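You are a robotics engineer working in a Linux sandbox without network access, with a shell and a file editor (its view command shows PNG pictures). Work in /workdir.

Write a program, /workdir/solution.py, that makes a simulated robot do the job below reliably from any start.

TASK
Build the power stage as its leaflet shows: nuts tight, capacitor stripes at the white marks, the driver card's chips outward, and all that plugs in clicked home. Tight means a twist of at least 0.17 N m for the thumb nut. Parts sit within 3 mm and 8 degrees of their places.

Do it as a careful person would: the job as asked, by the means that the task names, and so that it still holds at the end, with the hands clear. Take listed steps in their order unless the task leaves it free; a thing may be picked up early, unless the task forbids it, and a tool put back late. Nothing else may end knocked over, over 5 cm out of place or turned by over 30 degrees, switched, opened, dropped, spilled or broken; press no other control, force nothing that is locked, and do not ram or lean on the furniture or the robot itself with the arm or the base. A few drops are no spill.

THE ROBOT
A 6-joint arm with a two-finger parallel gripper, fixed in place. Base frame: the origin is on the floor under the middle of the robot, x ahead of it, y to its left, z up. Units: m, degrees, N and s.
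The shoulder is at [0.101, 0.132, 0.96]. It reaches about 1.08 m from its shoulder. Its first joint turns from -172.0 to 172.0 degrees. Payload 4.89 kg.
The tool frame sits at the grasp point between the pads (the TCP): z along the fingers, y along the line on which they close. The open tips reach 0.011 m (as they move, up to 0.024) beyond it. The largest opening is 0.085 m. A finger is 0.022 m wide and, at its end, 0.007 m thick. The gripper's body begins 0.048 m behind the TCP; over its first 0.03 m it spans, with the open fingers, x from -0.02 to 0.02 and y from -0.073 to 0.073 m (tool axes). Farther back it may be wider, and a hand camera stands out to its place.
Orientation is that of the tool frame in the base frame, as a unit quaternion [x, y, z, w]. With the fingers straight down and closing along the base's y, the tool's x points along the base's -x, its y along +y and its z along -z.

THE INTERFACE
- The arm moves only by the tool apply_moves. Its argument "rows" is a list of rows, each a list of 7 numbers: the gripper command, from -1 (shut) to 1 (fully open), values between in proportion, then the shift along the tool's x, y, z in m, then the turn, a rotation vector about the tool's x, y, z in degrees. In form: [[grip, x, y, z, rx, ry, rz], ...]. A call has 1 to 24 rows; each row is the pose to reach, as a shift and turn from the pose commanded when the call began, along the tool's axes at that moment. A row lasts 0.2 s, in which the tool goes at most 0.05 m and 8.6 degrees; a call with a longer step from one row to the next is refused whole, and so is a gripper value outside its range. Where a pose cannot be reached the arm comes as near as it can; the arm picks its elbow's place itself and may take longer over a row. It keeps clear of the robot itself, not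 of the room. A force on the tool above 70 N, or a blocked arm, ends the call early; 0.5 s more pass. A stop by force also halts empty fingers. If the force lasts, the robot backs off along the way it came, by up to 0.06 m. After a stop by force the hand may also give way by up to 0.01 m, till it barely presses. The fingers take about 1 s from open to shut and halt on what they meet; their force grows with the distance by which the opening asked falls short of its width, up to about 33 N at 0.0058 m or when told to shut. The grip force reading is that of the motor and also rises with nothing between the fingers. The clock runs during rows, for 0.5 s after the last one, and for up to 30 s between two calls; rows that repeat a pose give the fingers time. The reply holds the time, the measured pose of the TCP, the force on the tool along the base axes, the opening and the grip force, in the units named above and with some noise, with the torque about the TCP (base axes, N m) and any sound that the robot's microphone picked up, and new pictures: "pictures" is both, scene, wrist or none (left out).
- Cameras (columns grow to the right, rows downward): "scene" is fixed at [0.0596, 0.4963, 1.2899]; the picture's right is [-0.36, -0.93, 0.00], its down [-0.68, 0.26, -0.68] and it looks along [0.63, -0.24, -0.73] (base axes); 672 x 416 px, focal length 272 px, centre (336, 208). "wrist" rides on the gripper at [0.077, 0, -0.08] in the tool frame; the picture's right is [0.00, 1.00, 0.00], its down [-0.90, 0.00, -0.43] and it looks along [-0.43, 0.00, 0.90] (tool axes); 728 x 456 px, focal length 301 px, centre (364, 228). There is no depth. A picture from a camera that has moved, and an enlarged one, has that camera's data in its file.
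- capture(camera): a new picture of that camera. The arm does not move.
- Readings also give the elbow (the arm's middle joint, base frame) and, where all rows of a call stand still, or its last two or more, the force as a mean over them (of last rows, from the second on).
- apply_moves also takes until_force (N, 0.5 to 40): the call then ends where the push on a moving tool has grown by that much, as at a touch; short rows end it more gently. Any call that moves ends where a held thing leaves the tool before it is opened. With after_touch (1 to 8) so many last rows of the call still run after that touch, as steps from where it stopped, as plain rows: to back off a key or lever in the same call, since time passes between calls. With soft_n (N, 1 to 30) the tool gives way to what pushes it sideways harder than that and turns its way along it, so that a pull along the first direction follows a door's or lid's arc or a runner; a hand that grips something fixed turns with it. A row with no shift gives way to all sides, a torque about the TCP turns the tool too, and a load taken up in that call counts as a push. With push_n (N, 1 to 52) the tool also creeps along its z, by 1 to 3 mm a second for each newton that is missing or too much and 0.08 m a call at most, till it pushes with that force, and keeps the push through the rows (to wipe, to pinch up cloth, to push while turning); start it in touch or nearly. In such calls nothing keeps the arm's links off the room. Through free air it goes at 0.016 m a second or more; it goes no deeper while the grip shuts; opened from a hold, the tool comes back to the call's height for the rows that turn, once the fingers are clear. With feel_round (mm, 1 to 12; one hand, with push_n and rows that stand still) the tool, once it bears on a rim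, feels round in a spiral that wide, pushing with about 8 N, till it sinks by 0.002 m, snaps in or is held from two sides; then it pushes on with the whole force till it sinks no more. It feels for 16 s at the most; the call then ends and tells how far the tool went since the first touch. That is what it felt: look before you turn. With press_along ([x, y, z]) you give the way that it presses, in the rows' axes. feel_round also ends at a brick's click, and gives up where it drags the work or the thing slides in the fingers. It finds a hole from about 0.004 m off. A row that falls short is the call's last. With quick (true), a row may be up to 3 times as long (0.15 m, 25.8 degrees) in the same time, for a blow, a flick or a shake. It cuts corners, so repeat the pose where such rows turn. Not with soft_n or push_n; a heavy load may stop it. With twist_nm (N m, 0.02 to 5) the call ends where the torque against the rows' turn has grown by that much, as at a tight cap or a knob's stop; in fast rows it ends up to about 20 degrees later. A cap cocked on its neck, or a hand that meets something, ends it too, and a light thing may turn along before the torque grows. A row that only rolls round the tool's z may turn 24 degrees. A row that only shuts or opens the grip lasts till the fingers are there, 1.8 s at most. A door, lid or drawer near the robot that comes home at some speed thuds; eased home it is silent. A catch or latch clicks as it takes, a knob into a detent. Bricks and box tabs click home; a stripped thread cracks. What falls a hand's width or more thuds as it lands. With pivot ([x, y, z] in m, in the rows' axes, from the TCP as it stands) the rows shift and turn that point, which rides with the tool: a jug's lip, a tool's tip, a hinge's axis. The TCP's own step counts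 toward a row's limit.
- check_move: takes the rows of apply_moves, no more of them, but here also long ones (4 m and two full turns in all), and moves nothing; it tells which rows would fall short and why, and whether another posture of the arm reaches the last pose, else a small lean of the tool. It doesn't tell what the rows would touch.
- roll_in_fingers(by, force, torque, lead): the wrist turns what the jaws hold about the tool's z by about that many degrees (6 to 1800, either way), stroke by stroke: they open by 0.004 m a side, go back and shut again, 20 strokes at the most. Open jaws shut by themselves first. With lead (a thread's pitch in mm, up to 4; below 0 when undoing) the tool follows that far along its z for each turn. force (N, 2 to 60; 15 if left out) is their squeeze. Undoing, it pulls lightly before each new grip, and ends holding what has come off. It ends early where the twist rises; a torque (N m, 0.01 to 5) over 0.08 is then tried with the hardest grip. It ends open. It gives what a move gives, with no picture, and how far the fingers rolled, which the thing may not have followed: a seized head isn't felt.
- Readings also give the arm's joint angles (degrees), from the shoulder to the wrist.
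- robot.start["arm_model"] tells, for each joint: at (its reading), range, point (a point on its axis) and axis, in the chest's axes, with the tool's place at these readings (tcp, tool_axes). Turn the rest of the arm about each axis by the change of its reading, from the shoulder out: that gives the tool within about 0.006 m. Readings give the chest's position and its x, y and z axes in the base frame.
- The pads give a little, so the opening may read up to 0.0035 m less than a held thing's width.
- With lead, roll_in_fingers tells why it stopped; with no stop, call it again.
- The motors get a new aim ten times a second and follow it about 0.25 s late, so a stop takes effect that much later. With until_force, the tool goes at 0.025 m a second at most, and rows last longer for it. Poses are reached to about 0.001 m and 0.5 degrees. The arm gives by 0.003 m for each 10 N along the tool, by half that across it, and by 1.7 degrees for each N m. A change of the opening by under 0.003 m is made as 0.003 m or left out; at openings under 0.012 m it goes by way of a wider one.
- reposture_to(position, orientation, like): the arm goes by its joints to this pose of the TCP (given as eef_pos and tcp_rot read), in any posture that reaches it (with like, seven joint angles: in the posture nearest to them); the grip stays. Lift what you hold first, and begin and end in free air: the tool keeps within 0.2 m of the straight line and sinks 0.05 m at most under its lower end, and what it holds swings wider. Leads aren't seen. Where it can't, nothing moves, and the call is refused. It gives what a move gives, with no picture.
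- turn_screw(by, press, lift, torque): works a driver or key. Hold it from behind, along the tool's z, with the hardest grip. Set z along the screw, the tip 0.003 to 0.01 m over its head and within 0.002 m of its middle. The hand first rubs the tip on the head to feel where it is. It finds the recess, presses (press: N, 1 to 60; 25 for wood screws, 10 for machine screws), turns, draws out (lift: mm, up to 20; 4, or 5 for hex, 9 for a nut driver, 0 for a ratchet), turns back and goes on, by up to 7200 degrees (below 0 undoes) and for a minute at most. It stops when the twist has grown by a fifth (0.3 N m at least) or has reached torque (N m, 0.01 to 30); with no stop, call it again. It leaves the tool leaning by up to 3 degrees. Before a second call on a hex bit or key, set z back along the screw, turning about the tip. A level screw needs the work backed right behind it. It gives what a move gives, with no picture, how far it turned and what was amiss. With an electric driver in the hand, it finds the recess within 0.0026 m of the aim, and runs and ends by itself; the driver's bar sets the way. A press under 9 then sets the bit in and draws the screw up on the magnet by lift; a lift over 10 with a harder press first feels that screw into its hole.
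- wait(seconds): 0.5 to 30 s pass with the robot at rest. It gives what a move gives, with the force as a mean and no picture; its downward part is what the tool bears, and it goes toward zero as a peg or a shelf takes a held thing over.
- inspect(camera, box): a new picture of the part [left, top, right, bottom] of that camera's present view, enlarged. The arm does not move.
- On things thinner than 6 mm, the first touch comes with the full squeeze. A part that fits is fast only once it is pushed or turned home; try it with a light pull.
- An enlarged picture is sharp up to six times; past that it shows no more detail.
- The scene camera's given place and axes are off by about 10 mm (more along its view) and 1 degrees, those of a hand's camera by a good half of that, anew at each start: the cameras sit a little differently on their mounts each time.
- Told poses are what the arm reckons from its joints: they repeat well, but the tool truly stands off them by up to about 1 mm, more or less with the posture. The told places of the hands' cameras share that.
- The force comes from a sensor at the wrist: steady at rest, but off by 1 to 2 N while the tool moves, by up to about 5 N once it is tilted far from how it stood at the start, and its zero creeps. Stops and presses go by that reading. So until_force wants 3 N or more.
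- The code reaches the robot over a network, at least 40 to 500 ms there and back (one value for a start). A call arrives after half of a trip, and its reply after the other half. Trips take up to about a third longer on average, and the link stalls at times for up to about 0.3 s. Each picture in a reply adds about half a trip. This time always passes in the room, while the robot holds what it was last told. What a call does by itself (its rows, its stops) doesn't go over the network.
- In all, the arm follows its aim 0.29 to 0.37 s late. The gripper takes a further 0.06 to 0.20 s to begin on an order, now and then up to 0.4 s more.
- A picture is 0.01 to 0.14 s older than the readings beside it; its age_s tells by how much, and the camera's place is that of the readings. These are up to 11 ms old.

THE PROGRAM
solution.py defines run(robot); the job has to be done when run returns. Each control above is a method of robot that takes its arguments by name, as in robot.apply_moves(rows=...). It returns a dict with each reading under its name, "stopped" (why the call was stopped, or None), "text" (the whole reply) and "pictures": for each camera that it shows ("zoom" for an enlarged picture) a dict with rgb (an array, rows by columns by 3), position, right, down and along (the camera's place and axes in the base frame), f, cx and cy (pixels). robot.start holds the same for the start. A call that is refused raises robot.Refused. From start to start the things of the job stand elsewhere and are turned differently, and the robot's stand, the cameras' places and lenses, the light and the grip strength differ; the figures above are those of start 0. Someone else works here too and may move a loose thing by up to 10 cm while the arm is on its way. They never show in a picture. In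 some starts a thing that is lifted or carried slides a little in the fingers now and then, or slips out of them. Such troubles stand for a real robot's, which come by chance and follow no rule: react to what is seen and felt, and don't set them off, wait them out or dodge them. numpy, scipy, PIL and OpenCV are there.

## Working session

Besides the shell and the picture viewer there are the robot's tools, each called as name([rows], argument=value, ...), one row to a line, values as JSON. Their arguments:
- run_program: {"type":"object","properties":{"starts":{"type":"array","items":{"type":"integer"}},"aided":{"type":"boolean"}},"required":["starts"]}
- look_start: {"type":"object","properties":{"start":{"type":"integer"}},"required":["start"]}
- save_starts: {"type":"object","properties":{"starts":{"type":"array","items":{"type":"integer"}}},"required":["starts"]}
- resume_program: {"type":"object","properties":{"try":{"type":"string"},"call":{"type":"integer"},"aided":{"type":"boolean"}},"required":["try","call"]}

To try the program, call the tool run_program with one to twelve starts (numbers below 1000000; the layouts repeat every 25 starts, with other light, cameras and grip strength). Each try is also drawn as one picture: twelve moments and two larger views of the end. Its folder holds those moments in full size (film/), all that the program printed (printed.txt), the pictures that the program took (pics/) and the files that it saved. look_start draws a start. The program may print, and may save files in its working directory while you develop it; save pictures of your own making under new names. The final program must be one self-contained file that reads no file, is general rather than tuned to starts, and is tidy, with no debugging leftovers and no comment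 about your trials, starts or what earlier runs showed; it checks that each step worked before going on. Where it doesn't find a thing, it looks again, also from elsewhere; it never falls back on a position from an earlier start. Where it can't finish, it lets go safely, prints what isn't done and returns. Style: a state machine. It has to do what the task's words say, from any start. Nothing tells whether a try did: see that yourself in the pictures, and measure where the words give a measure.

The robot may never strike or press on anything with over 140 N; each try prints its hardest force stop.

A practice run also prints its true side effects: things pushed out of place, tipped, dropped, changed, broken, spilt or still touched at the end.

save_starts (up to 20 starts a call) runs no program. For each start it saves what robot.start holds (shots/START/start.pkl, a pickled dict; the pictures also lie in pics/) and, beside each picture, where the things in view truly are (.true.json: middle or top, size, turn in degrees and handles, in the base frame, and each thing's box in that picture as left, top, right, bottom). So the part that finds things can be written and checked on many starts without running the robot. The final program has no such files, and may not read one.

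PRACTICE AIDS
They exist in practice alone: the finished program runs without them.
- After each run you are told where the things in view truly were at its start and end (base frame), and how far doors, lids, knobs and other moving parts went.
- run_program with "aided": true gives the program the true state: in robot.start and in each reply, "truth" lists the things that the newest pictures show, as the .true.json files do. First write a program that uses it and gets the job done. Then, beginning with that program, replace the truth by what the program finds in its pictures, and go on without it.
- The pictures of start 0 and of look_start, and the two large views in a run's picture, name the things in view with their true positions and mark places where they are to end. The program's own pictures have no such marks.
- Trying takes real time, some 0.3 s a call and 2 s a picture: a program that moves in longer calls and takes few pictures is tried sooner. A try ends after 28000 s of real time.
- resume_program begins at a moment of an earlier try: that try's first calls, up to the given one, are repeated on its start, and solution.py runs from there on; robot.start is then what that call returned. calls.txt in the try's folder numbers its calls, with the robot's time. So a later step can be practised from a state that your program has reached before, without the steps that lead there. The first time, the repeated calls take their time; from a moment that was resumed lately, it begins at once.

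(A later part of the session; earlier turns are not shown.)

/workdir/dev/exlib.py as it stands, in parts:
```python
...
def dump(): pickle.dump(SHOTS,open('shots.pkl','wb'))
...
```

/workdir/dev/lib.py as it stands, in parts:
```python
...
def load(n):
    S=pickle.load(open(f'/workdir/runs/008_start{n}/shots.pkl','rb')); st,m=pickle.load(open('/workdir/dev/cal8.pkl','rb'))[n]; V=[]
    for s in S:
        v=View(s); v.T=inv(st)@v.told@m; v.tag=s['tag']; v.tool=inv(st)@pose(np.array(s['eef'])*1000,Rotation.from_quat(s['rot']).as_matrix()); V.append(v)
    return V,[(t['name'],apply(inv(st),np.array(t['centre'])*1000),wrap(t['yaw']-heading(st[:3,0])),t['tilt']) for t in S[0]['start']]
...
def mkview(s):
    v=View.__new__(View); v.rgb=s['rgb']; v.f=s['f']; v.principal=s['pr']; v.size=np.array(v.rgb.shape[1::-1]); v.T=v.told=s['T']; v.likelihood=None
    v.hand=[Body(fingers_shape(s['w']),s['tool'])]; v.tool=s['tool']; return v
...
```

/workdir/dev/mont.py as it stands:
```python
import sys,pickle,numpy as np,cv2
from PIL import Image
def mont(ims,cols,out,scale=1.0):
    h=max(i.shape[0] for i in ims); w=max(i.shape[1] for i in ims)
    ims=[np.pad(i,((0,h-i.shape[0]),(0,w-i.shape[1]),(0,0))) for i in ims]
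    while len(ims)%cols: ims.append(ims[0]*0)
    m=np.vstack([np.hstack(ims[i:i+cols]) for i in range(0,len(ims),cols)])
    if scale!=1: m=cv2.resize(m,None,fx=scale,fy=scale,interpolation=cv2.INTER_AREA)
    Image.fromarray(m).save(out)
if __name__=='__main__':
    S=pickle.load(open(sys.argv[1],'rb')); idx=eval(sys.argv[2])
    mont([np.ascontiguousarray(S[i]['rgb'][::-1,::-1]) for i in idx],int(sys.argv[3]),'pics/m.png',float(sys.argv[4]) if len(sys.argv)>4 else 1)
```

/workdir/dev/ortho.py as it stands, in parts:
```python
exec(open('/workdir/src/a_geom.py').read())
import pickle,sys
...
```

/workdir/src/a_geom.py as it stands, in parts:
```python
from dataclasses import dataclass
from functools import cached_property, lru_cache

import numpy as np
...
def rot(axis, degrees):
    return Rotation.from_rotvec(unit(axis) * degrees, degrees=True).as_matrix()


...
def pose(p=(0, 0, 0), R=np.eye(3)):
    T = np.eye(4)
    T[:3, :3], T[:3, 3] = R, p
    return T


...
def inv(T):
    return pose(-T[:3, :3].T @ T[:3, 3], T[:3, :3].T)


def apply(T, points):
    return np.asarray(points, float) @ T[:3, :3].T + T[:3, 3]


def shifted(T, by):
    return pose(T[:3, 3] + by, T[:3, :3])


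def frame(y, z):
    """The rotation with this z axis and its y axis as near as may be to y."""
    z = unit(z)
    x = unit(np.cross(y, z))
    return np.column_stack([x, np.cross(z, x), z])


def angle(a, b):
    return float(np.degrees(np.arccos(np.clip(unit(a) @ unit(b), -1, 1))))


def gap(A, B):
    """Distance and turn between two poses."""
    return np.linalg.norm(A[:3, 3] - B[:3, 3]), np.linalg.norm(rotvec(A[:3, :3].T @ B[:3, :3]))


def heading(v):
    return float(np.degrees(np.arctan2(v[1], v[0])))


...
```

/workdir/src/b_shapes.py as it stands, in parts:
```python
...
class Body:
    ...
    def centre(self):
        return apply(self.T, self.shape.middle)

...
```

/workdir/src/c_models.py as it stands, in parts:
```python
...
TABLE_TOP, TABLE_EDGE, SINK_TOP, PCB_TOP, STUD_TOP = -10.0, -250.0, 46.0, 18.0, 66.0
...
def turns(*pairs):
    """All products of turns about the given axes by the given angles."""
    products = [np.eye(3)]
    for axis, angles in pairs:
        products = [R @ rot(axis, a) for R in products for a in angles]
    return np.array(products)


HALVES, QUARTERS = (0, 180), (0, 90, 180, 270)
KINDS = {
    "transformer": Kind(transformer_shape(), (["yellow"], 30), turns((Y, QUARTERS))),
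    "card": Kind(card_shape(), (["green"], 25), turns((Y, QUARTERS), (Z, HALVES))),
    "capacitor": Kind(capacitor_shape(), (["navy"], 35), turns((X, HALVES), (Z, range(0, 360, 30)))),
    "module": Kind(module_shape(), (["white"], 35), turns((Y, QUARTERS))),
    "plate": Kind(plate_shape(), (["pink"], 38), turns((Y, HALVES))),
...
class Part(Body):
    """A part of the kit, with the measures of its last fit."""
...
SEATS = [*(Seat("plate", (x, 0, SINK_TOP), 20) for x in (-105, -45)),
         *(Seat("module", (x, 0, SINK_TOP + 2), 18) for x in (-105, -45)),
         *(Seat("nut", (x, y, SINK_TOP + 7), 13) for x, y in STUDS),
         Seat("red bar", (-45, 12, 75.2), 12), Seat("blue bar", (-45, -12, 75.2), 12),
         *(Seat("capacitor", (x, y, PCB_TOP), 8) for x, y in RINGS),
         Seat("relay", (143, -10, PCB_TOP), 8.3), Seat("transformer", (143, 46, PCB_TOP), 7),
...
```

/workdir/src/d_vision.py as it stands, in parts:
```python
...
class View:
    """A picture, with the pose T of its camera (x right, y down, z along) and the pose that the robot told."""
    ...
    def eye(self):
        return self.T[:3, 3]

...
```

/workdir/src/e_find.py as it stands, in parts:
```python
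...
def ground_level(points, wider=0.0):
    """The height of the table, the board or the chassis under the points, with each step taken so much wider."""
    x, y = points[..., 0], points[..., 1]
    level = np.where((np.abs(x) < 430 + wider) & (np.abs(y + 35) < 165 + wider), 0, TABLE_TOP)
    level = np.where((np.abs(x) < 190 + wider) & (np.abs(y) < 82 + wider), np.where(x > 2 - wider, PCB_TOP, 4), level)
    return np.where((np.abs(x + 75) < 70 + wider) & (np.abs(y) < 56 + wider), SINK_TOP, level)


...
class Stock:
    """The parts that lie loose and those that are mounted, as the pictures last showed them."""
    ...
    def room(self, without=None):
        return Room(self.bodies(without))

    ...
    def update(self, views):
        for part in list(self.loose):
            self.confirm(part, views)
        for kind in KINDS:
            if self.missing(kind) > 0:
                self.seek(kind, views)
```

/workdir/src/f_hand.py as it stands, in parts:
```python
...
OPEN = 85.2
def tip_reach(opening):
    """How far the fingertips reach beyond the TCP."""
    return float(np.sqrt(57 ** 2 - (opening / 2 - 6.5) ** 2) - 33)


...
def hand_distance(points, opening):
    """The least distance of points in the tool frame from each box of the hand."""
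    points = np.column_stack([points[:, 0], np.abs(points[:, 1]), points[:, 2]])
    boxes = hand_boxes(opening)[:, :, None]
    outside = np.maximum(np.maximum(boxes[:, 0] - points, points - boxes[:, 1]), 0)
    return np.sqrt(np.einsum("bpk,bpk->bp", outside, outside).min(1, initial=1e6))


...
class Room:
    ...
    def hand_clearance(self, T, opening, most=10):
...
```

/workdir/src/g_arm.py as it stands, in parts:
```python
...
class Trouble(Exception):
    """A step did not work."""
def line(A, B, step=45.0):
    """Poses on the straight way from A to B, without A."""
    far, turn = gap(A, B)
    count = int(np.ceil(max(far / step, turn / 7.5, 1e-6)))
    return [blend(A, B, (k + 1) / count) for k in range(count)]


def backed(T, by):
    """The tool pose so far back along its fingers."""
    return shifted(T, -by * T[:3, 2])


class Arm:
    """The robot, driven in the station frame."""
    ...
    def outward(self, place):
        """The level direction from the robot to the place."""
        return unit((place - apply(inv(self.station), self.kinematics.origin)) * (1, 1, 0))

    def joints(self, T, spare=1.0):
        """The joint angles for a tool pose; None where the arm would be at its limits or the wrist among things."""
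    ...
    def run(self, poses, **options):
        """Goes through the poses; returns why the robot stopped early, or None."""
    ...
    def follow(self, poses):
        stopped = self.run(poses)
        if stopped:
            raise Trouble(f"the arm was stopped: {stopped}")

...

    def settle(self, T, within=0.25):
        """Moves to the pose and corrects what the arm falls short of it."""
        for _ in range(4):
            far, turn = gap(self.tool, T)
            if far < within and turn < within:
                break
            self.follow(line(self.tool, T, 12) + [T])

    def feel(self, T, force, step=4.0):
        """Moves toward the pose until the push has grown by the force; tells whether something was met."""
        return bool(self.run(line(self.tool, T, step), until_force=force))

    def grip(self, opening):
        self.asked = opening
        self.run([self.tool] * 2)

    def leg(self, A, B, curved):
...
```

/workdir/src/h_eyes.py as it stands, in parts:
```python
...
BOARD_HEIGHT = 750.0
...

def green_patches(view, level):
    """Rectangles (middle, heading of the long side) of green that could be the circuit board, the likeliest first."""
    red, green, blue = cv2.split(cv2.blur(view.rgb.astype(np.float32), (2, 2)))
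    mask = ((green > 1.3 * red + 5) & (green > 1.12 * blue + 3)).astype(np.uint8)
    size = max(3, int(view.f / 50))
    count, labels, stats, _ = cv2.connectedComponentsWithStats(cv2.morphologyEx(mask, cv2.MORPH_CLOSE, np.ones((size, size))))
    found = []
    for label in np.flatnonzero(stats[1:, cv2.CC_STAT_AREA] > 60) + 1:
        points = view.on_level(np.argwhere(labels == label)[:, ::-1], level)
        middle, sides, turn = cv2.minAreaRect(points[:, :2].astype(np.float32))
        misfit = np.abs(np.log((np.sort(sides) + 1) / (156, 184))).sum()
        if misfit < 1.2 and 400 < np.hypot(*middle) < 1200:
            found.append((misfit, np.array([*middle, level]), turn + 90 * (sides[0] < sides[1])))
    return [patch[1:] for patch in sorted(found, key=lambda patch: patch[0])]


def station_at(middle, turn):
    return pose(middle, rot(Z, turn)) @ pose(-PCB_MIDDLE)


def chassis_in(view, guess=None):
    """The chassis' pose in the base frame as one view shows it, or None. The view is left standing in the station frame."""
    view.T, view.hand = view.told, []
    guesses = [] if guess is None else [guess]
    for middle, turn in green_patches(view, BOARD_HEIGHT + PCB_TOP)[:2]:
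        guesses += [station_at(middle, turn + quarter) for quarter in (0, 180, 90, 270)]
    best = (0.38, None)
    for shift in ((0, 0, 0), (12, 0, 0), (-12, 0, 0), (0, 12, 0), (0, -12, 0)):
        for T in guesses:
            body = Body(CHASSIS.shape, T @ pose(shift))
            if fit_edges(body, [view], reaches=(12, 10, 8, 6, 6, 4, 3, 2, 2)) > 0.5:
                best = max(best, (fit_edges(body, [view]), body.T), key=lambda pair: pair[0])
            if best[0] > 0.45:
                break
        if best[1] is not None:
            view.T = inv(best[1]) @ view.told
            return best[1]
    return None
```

```bash
cd /workdir; cat > src/i_plan.py <<'EOF'


# ---------------------------------------------------------------- planning a move

@dataclass(eq=False)
class Hold:
    """Two opposite faces of a part for the pads."""
    axis: np.ndarray  # the line on which the fingers close
    centre: tuple
    width: float
    bites: tuple      # how far the fingertips may reach past the centre, the best first
    cost: float = 0.0


def round_holds(centre, width, bites, cost=0.0):
    return [Hold(rot(Z, turn) @ X, centre, width, bites, cost) for turn in range(0, 180, 10)]


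BAR_HOLDS = [Hold(axis, (x, 0, 12), width, (6.5, 3), cost) for x in (-30, 30) for axis, width, cost in ((X, 24, 0), (Y, 14, 25))]
HOLDS = {
    "plate": [Hold(X, (0, 0, 1), 38, (4,))],
    "module": [Hold(X, (0, 0, 15), 33, (8, 4)), Hold(Y, (0, 0, 17), 62, (8, 4), 15)],
    "nut": round_holds((0, 0, 35.5), 24.3, (7, 4, 2)),
    "red bar": BAR_HOLDS,
    "blue bar": BAR_HOLDS,
    "capacitor": round_holds((0, 0, 36), 35, (8, 4)) + round_holds((0, 0, 22), 35, (8, 4), 12),
    "relay": [Hold(X, (0, 0, 20), 28, (7, 4, 1.5)), Hold(Y, (0, 0, 20), 22, (7, 4, 1.5), 4), Hold(Z, (0, 0, 15), 30, (6, 2), 4)],
    "transformer": [Hold(X, (0, 0, 40), 55.4, (10, 5)), Hold(X, (0, 0, 24), 55.4, (8, 4), 12), Hold(Y, (0, 0, 32), 42, (8, 4), 15)],
    "card": [Hold(Y, (0, -1.5, 41), 5, (7, 3)), Hold(X, (0, 0, 38), 60, (6,), 60)],
    "fan": [Hold(Y, (0, 0, 44), 60, (8, 4)), Hold(X, (0, 0, 50), 25, (5,), 5), Hold(Z, (0, 0, 30), 60, (8, 4), 5)],
}

# The turns about its middle after which a part does its duty just as well.
SAME = {kind: turns((Z, HALVES)) for kind in KINDS} | {
    "plate": turns((Z, HALVES), (Y, HALVES)), "nut": turns((Z, range(0, 360, 15))), "capacitor": turns(), "card": turns()}


@dataclass(eq=False)
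class Grip:
    hold: Hold
    T: np.ndarray  # the tool in the part's frame
    cost: float


@lru_cache
def grips_for(kind):
    grips = []
    for hold in HOLDS[kind]:
        first = X if hold.axis[2] else -Z
        for turn in HALVES if kind == "plate" else range(0, 360, 10):
            along = rot(hold.axis, turn) @ first
            grips += [Grip(hold, pose(hold.centre + (bite - tip_reach(hold.width)) * along, frame(side * hold.axis, along)), hold.cost + 8 * rank)
                      for rank, bite in enumerate(hold.bites) for side in (1, -1)]
    return grips


def slant(T):
    """How far the fingers are from pointing straight down."""
    return float(np.degrees(np.arccos(np.clip(-T[2, 2], -1, 1))))


@dataclass
class Move:
    """Takes a part with a grip, from an opening of the fingers, and brings it to a pose."""
    grip: Grip
    opening: float
    goal: np.ndarray
    seated: bool
    cost: float


class Planner:
    """Finds a move that mounts a part, or else one that sets it down in a handier way."""
    APPROACH, RELEASE = 45.0, 6.0

    def __init__(self, arm, stock, part, seat, failed):
        self.arm, self.part, self.seat, self.failed = arm, part, seat, failed
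        self.room, self.same = stock.room(part), [pose(part.shape.middle, R) @ pose(-part.shape.middle) for R in SAME[part.kind]]
        self.taken = {}

    def reachable(self, T):
        return all(self.arm.joints(at) is not None for at in (T, backed(T, self.APPROACH), shifted(T, 30 * Z)))

    def way_in(self, T, opening, least):
        """The hand's clearance on its straight way to the pose."""
        clearance = 10.0
        for back in (0, 10, 25, self.APPROACH):
            clearance = min(clearance, self.room.hand_clearance(backed(T, back), opening))
            if clearance < least:
                break
        return clearance

    def take(self, grip, P):
        """The cost and the opening for taking the part at the pose P with the grip, or None."""
        T, width, best = P @ grip.T, grip.hold.width, None
        if not self.reachable(T):
            return None
        closed = self.room.hand_clearance(T, width)
        own = apply(inv(grip.T), self.part.shape.cloud)
        if closed < 0.8 or hand_distance(own, width)[2:].min() < 2:
            return None
        for spare, cost in ((14, 0), (8, 10)):
            opening = min(width + spare, OPEN)
            clearance = min(self.way_in(T, opening, 0.8), hand_distance(own, opening).min())
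            if clearance >= 0.8:
                option = (cost + 8 * max(4 - clearance, 0) + 6 * max(2.5 - closed, 0), opening)
                best = min(best or option, option)
                if clearance > 3:
                    break
        return best

    def leave(self, grip, goal):
        """The cost of letting go of the part at the goal, or None."""
        T = shifted(goal @ grip.T, 3.5 * Z * (self.part.kind == "plate"))
        if not self.reachable(T):
            return None
        clearance = self.way_in(T, grip.hold.width + self.RELEASE, 0.4)
        return 6 * max(3 - clearance, 0) if clearance >= 0.4 else None

    def cheapest(self, P, options, seated):
        """The best of the options (least cost, grip, possible goals) for the part at the pose P."""
        best = None
        for least, grip, goals in sorted(options, key=lambda option: option[0]):
            if best and least >= best.cost:
                break
            key = (grip, P.tobytes())
            if key not in self.taken:
                self.taken[key] = self.take(grip, P)
            if self.taken[key] is None or (best and least + self.taken[key][0] >= best.cost):
                continue
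            for extra, goal in goals(grip):
                cost = least + self.taken[key][0] + extra
                if best and cost >= best.cost:
                    break
                leaving = self.leave(grip, goal)
                if leaving is not None and (not best or cost + leaving < best.cost):
                    best = Move(grip, self.taken[key][1], goal, seated, cost + leaving)
        return best

    def candidates(self, P):
        """The grips that come from above, with what each costs for the part at the pose P."""
        for grip in grips_for(self.part.kind):
            R = P[:3, :3] @ grip.T[:3, :3]
            if R[2, 2] < -0.45:
                shunned = sum(gap(P @ grip.T, T)[0] < 12 and gap(P @ grip.T, T)[1] < 20 for T in self.failed)
                yield grip, grip.cost + slant(R) ** 2 / 90 + 60 * abs(R[2, 1]) + 30 * shunned

    def mounting(self, P, steepest):
        """A move from the pose P to the seat, with the fingers no more than so far from upright there."""
        def goals(grip):
            poses = [pose(self.seat.place) @ S for S in self.same if slant(S @ grip.T) <= steepest]
            return sorted(((self.awkward(goal @ grip.T), goal) for goal in poses), key=lambda pair: pair[0])

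        slants = lambda grip: min(slant(S @ grip.T) for S in (self.same[:1] if self.part.kind == "nut" else self.same))
        return self.cheapest(P, [(cost + 0.8 * slants(grip), grip, goals) for grip, cost in self.candidates(P) if slants(grip) <= steepest], True)

    def awkward(self, T):
        """A cost for having the camera on the far side of the hand."""
        return 3 * (1 + T[:3, 0] @ self.arm.outward(T[:3, 3]))

    @cached_property
    def spots(self):
        """Free places on the board, with a cost for being cramped, far from the part or far from the robot."""
        grid = np.array([(x, y, 0.0) for x in range(-390, 391, 15) for y in range(-165, 96, 15)])
        things = self.room.points[self.room.points[:, 2] > 0.5]
        space = cKDTree(things[:, :2]).query(grid[:, :2])[0] - np.linalg.norm(self.part.shape.corners[:, :2], axis=1).max()
        reach = np.linalg.norm((apply(self.arm.station, grid) - self.arm.kinematics.origin)[:, :2], axis=1)
        cost = 0.8 * np.maximum(35 - space, 0) + 0.04 * np.linalg.norm(grid - self.part.centre, axis=1) + 0.2 * np.maximum(reach - 790, 0)
        spots = []
        for k in np.argsort(cost):
            if space[k] > 6 and ground_level(grid[k]) == 0 and all(np.linalg.norm(grid[k] - spot) > 40 for _, spot in spots):
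                spots.append((cost[k], grid[k]))
        return spots[:10]

    def resting(self, grip, down):
        """Poses on the free places with this direction of the part down, each with its cost, the cheapest first."""
        R = frame(grip.hold.axis, -down).T
        corners = self.part.shape.corners @ R.T
        under = np.r_[(R @ self.part.shape.middle)[:2], corners[:, 2].min()]
        poses = [(cost, pose(spot, rot(Z, turn)) @ pose(-under, R)) for cost, spot in self.spots for turn in range(0, 360, 20)]
        return sorted(((cost + self.awkward(goal @ grip.T), goal) for cost, goal in poses), key=lambda pair: pair[0])

    def setting(self, P, downs, handy=lambda goal: True):
        """A move from the pose P to a free place, with one of the grip's downs(grip) directions down."""
        options = []
        for grip, cost in self.candidates(P):
            for down in downs(grip):
                lean = angle(grip.T[:3, 2], down)
                if lean < 76 and abs(down @ grip.hold.axis) < 0.1 and (lean < 35 or grip.T[:3, 0] @ down < 0):
                    goals = lambda grip, down=down: (pair for pair in self.resting(grip, down) if handy(pair[1]))
                    options.append((cost + lean ** 2 / 160, grip, goals))
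        return self.cheapest(P, options, False)

    def plan(self):
        part, P = self.part, self.part.T
        standing = angle(P[:3, 2], Z) < 35
        stands = part.kind not in ("nut", "card")
        upright = lambda grip: [-Z]
        sideways = lambda grip: [s * side for s in (1, -1) for side in ([X, Y] if grip.hold.axis[2] else [np.cross(grip.hold.axis, Z)])]
        facing = lambda goal: standing or 0.3 < -goal[:3, 2] @ self.arm.outward(goal[:3, 3]) < 0.9
        move = self.mounting(P, 31 if stands else 61)
        if not move and stands:
            move = self.setting(P, upright)
        move = move or self.setting(P, sideways, facing)
        if not move:
            raise Trouble(f"no way to take the {part.kind}")
        return move
EOF
python3 - <<'EOF'
s=open('/workdir/src/g_arm.py').read()
a=s.index('    def settle('); b=s.index('    def feel(')
s=s[:a]+'''    def settle(self, T, tries=3):
        """Comes down onto the pose, again if need be, so that the joints lag as they will in a descent from there."""
        for _ in range(tries):
            above = shifted(T, 6 * Z)
            self.follow(line(self.tool, above, 12) + [above, shifted(T, 3 * Z), T, T])
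            far, turn = gap(self.tool, T)
            if far < 0.3 and turn < 0.3:
                break

'''+s[b:]
s=s.replace('''    def grip(self, opening):
        self.asked = opening
        self.run([self.tool] * 2)
''','''    def grip(self, opening):
        self.asked = opening
        self.run([self.tool] * 3)
''')
open('/workdir/src/g_arm.py','w').write(s)
s=open('/workdir/src/a_geom.py').read()
s=s.replace("from dataclasses import dataclass\n","from dataclasses import dataclass\nfrom enum import Enum, auto\n")
open('/workdir/src/a_geom.py','w').write(s)
s=open('/workdir/src/h_eyes.py').read()
s=s.replace('''def green_patches(view, level):''','''def green_patches(view, level, purity):''').replace("(green > 1.3 * red + 5) & (green > 1.12 * blue + 3)","(green > red + purity * (0.3 * red + 5)) & (green > blue + purity * (0.12 * blue + 3))")
s=s.replace('''def station_at(''','''def likely_boards(view):
    return [patch for purity in (1, 0.4) for patch in green_patches(view, BOARD_HEIGHT + PCB_TOP, purity)[:2]]


def station_at(''').replace("in green_patches(view, BOARD_HEIGHT + PCB_TOP)[:2]:","in likely_boards(view):")
open('/workdir/src/h_eyes.py','w').write(s)
EOF
cat > /tmp/a.py <<'EOF'
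exec(open('/workdir/dev/lib.py').read())
for n in range(20):
    S=pickle.load(open(f'shots/{n}/start.pkl','rb')); v=View(S['pictures']['scene'])
    print(n,round(heading(v.T[:3,2])),v.eye.round(),[(p[:2].round().tolist()) for p,_ in likely_boards(v)])
EOF
python3 /tmp/a.py
cat > dev/t_plan.py <<'EOF'
exec(open('/workdir/dev/lib.py').read())
from multiprocessing import Pool
class R: pass
def job(n):
    S,st,th=pickle.load(open(f'runs/009_start{n}/survey.pkl','rb')); f=f'dev/stock{n}.pkl'; k=Stock()
    if not os.path.exists(f):
        k.update([mkview(s) for s in S]); pickle.dump([(p.kind,p.T) for p in k.loose],open(f,'wb'))
    k.loose=[Part(*a) for a in pickle.load(open(f,'rb'))]
    for p in k.loose: p.T=shifted(p.T,-Z*clearance(p.shape,p.T[None,:3,:3],p.T[None,:3,3])[0]*(p.kind not in ('plate','red bar','blue bar')))
    r=R(); r.start=pickle.load(open(f'shots/{n}/start.pkl','rb')); arm=Arm(r); arm.station=st; txt=f'--{n}\n'
    for seat in SEATS:
        p=[p for p in k.loose if p.kind==seat.kind][0]; txt+=f'{p.kind[:6]}({angle(p.T[:3,2],Z):.0f})'
        for it in range(4):
            t=time.time()
            try: m=Planner(arm,k,p,seat,[]).plan()
            except Trouble: txt+=f' FAIL{p.centre.round()}'; break
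            txt+=f' {slant(p.T@m.grip.T):.0f}>{slant(m.goal@m.grip.T):.0f} c{m.cost:.0f}'+(f' t{time.time()-t:.0f}' if time.time()-t>2 else ''); p.T=m.goal
            if m.seated: break
        k.loose.remove(p); p.T=pose(seat.place); k.mounted.append(p); txt+='; '
    return txt
if __name__=='__main__':
    with Pool(2) as P: print('\n'.join(P.map(job,eval(sys.argv[1]) if len(sys.argv)>1 else (1,2,4,6,8,9,11,14,18,19))))
EOF
time python3 dev/t_plan.py
```

```text
0 -21 [  60.  496. 1290.] [[732.0, 451.0], [732.0, 451.0]]
1 -13 [  61.  647. 1291.] [[754.0, 390.0], [754.0, 390.0], [1003.0, 579.0]]
2 34 [  62. -492. 1302.] [[668.0, 406.0], [667.0, 413.0], [922.0, 532.0]]
3 -8 [ 403.  500. 1446.] [[729.0, 518.0], [728.0, 517.0]]
4 -112 [ 398.  646. 1454.] [[626.0, 448.0], [627.0, 447.0]]
5 78 [ 223. -486. 1296.] [[685.0, 344.0], [687.0, 345.0], [872.0, 469.0]]
6 -93 [ 400.  648. 1291.] [[661.0, 408.0], [661.0, 408.0]]
7 33 [  61.  657. 1286.] [[523.0, 487.0]]
8 -81 [ 220.  499. 1446.] [[689.0, 505.0], [689.0, 504.0]]
9 23 [ 228. -647. 1288.] [[598.0, -420.0], [598.0, -420.0]]
10 -39 [  58.  643. 1450.] [[725.0, 437.0]]
11 -89 [ 400.  646. 1446.] [[667.0, 552.0], [667.0, 552.0]]
12 3 [  59.  650. 1289.] [[586.0, 434.0], [586.0, 434.0]]
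13 37 [ 405.  503. 1447.] [[657.0, 555.0], [657.0, 554.0]]
14 100 [ 398. -638. 1452.] [[605.0, 325.0], [605.0, 326.0]]
15 -3 [ 230.  650. 1297.] [[696.0, 424.0], [700.0, 425.0]]
16 -77 [ 402.  643. 1448.] [[757.0, 367.0], [-669.0, -477.0], [757.0, 366.0]]
17 -13 [ 230.  498. 1290.] [[846.0, 439.0]]
18 91 [ 220. -487. 1454.] [[637.0, 289.0], [633.0, 295.0]]
19 -50 [ 224.  645. 1448.] [[782.0, 365.0], [781.0, 365.0]]
--1
plate(1) 1>0 c11; plate(2) 2>0 c12; module(1) 1>0 c0; module(1) 1>0 c1; nut(78) 18>60 c57; nut(76) 16>60 c53; nut(76) 26>50 c59; nut(99) 39>60 c97; red ba(1) 1>0 c3; blue b(3) 3>0 c3; capaci(93) 23>70 c46 0>0 c0; capaci(87) 18>70 c44 0>0 c0; capaci(0) 0>0 c0; relay(91) 21>70 c50 0>0 c0; transf(1) 1>0 c1; card(2) 10>10 c13; fan(89) 1>0 c11 30>60 c42 0>0 c3; 
--2
plate(0) 0>0 c11; plate(2) 2>0 c12; module(1) 1>0 c0; module(1) 1>0 c1; nut(3) 3>0 c0; nut(5) 5>0 c0; nut(90) 30>60 c111; nut(56) 37>20 c37; red ba(92) FAIL[ 182. -131.   13.]; blue b(2) 2>0 c4; capaci(88) 28>60 c44 0>0 c0; capaci(95) 26>70 c46 0>0 c0; capaci(88) 39>50 c39 0>0 c0; relay(91) 21>70 c47 0>0 c0; transf(93) 63>30 c68; card(3) 3>0 c5; fan(90) 30>60 c41 0>0 c2; 
--4
plate(0) 0>0 c11; plate(0) 0>0 c11; module(1) 1>0 c1; module(0) 0>0 c0; nut(1) 1>0 c0; nut(79) 19>60 c63; nut(78) 18>60 c60; nut(74) 15>60 c52; red ba(1) 1>0 c4; blue b(2) 2>0 c3; capaci(92) 22>70 c44 0>0 c0; capaci(93) 24>70 c58 0>0 c0; capaci(1) 1>0 c0; relay(91) 21>70 c52 0>0 c0; transf(139) 29>20 c28 60>30 c64; card(1) 1>0 c4; fan(86) 6>0 c13 30>60 c44 0>0 c2; 
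--6
plate(1) 1>0 c11; plate(1) 1>0 c11; module(1) 1>0 c1; module(0) 0>0 c0; nut(2) 2>0 c0; nut(77) 28>50 c69; nut(78) 19>60 c65; nut(78) 18>60 c99; red ba(2) 2>0 c4; blue b(104) FAIL[  94. -205.    3.]; capaci(88) 18>70 c43 0>0 c0; capaci(0) 0>0 c0; capaci(89) 59>30 c67; relay(92) 22>70 c48 0>0 c0; transf(92) 62>30 c67; card(1) 1>0 c3; fan(101) 7>10 c17 30>60 c41 0>0 c2; 
--8
plate(1) 1>0 c11; plate(1) FAIL[-344.   37.    9.]; module(0) 0>0 c1; module(2) 2>0 c2; nut(3) 3>0 c0; nut(78) 19>60 c65; nut(75) 17>60 c77; nut(81) 23>60 c97; red ba(2) 2>0 c4; blue b(1) 1>0 c4; capaci(90) 1>0 c7 30>60 c36 0>0 c0; capaci(91) 26>70 c94 0>0 c0; capaci(88) 25>70 c72 0>0 c0; relay(93) 31>70 c105 0>0 c0; transf(91) 61>30 c67; card(2) 10>10 c14; fan(90) 30>60 c44 0>0 c2; 
--9
plate(1) 1>0 c11; plate(2) 2>0 c12; module(0) 0>0 c0; module(1) 1>0 c2; nut(1) 1>0 c0; nut(78) 29>50 c64; nut(77) 20>60 c81; nut(78) 28>50 c61; red ba(1) 1>0 c3; blue b(92) FAIL[  85. -182.    8.]; capaci(91) 31>60 c43 0>0 c0; capaci(87) 57>30 c108; capaci(88) 38>50 c38 0>0 c0; relay(90) 1>0 c10 20>70 c46 0>0 c0; transf(91) 21>70 c41 0>0 c0; card(3) 3>0 c6; fan(91) 31>60 c44 0>0 c2; 
--11
plate(1) 1>0 c11; plate(1) FAIL[-344.   39.    9.]; module(0) 0>0 c0; module(0) 0>0 c0; nut(1) 1>0 c0; nut(1) 1>0 c0; nut(73) 13>60 c52; nut(79) 29>50 c60; red ba(1) 1>0 c3; blue b(2) 2>0 c4; capaci(89) 31>60 c54 0>0 c0; capaci(91) 31>60 c42 0>0 c0; capaci(92) 22>70 c44 0>0 c0; relay(88) 12>10 c19 20>70 c50 0>0 c0; transf(95) 25>70 c43 0>0 c0; card(2) 2>0 c5; fan(90) 30>60 c42 0>0 c2; 
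--14
plate(2) 2>0 c11; plate(2) 2>0 c42; module(0) 0>0 c0; module(0) 0>0 c0; nut(80) 30>50 c62; nut(79) 21>60 c100; nut(77) 27>50 c58; nut(76) 26>50 c53; red ba(1) 1>0 c4; blue b(3) 3>0 c4; capaci(89) 29>60 c40 0>0 c0; capaci(1) 1>0 c0; capaci(89) 19>70 c41 0>0 c0; relay(92) 22>70 c49 0>0 c0; transf(92) 22>70 c89 0>0 c0; card(3) 3>0 c5; fan(90) 30>60 c44 0>0 c2; 
--18
plate(1) 1>0 c11; plate(1) 1>0 c11; module(1) 1>0 c1; module(0) 0>0 c0; nut(78) 18>60 c66; nut(79) 19>60 c64; nut(86) 26>60 c68; nut(78) 29>50 c57; red ba(116) FAIL[ 116. -141.   12.]; blue b(2) 2>0 c3; capaci(88) 18>70 c38 0>0 c0; capaci(90) 30>60 c42 0>0 c0; capaci(90) 20>70 c41 0>0 c0; relay(90) 2>0 c8 20>70 c57 0>0 c0; transf(93) 33>60 c39 0>0 c0; card(2) 2>0 c4; fan(90) 30>60 c42 0>0 c3; 
--19
plate(1) 1>0 c11; plate(1) 1>0 c17; module(0) 0>0 c0; module(1) 1>0 c1; nut(1) 1>0 c0; nut(78) 21>60 c111; nut(76) 26>50 c51; nut(70) 10>60 c55; red ba(1) 1>0 c3; blue b(1) 1>0 c3; capaci(76) 16>60 c32 0>0 c0; capaci(90) 4>0 c9 30>60 c38 0>0 c0; capaci(90) 30>60 c37 0>0 c0; relay(93) 23>70 c53 0>0 c0; transf(94) 4>0 c3 60>30 c65; card(2) 11>10 c14; fan(90) 1>0 c10 30>60 c42 0>0 c3; 
real	1m45.577s
user	2m57.595s
sys	0m1.261s
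```

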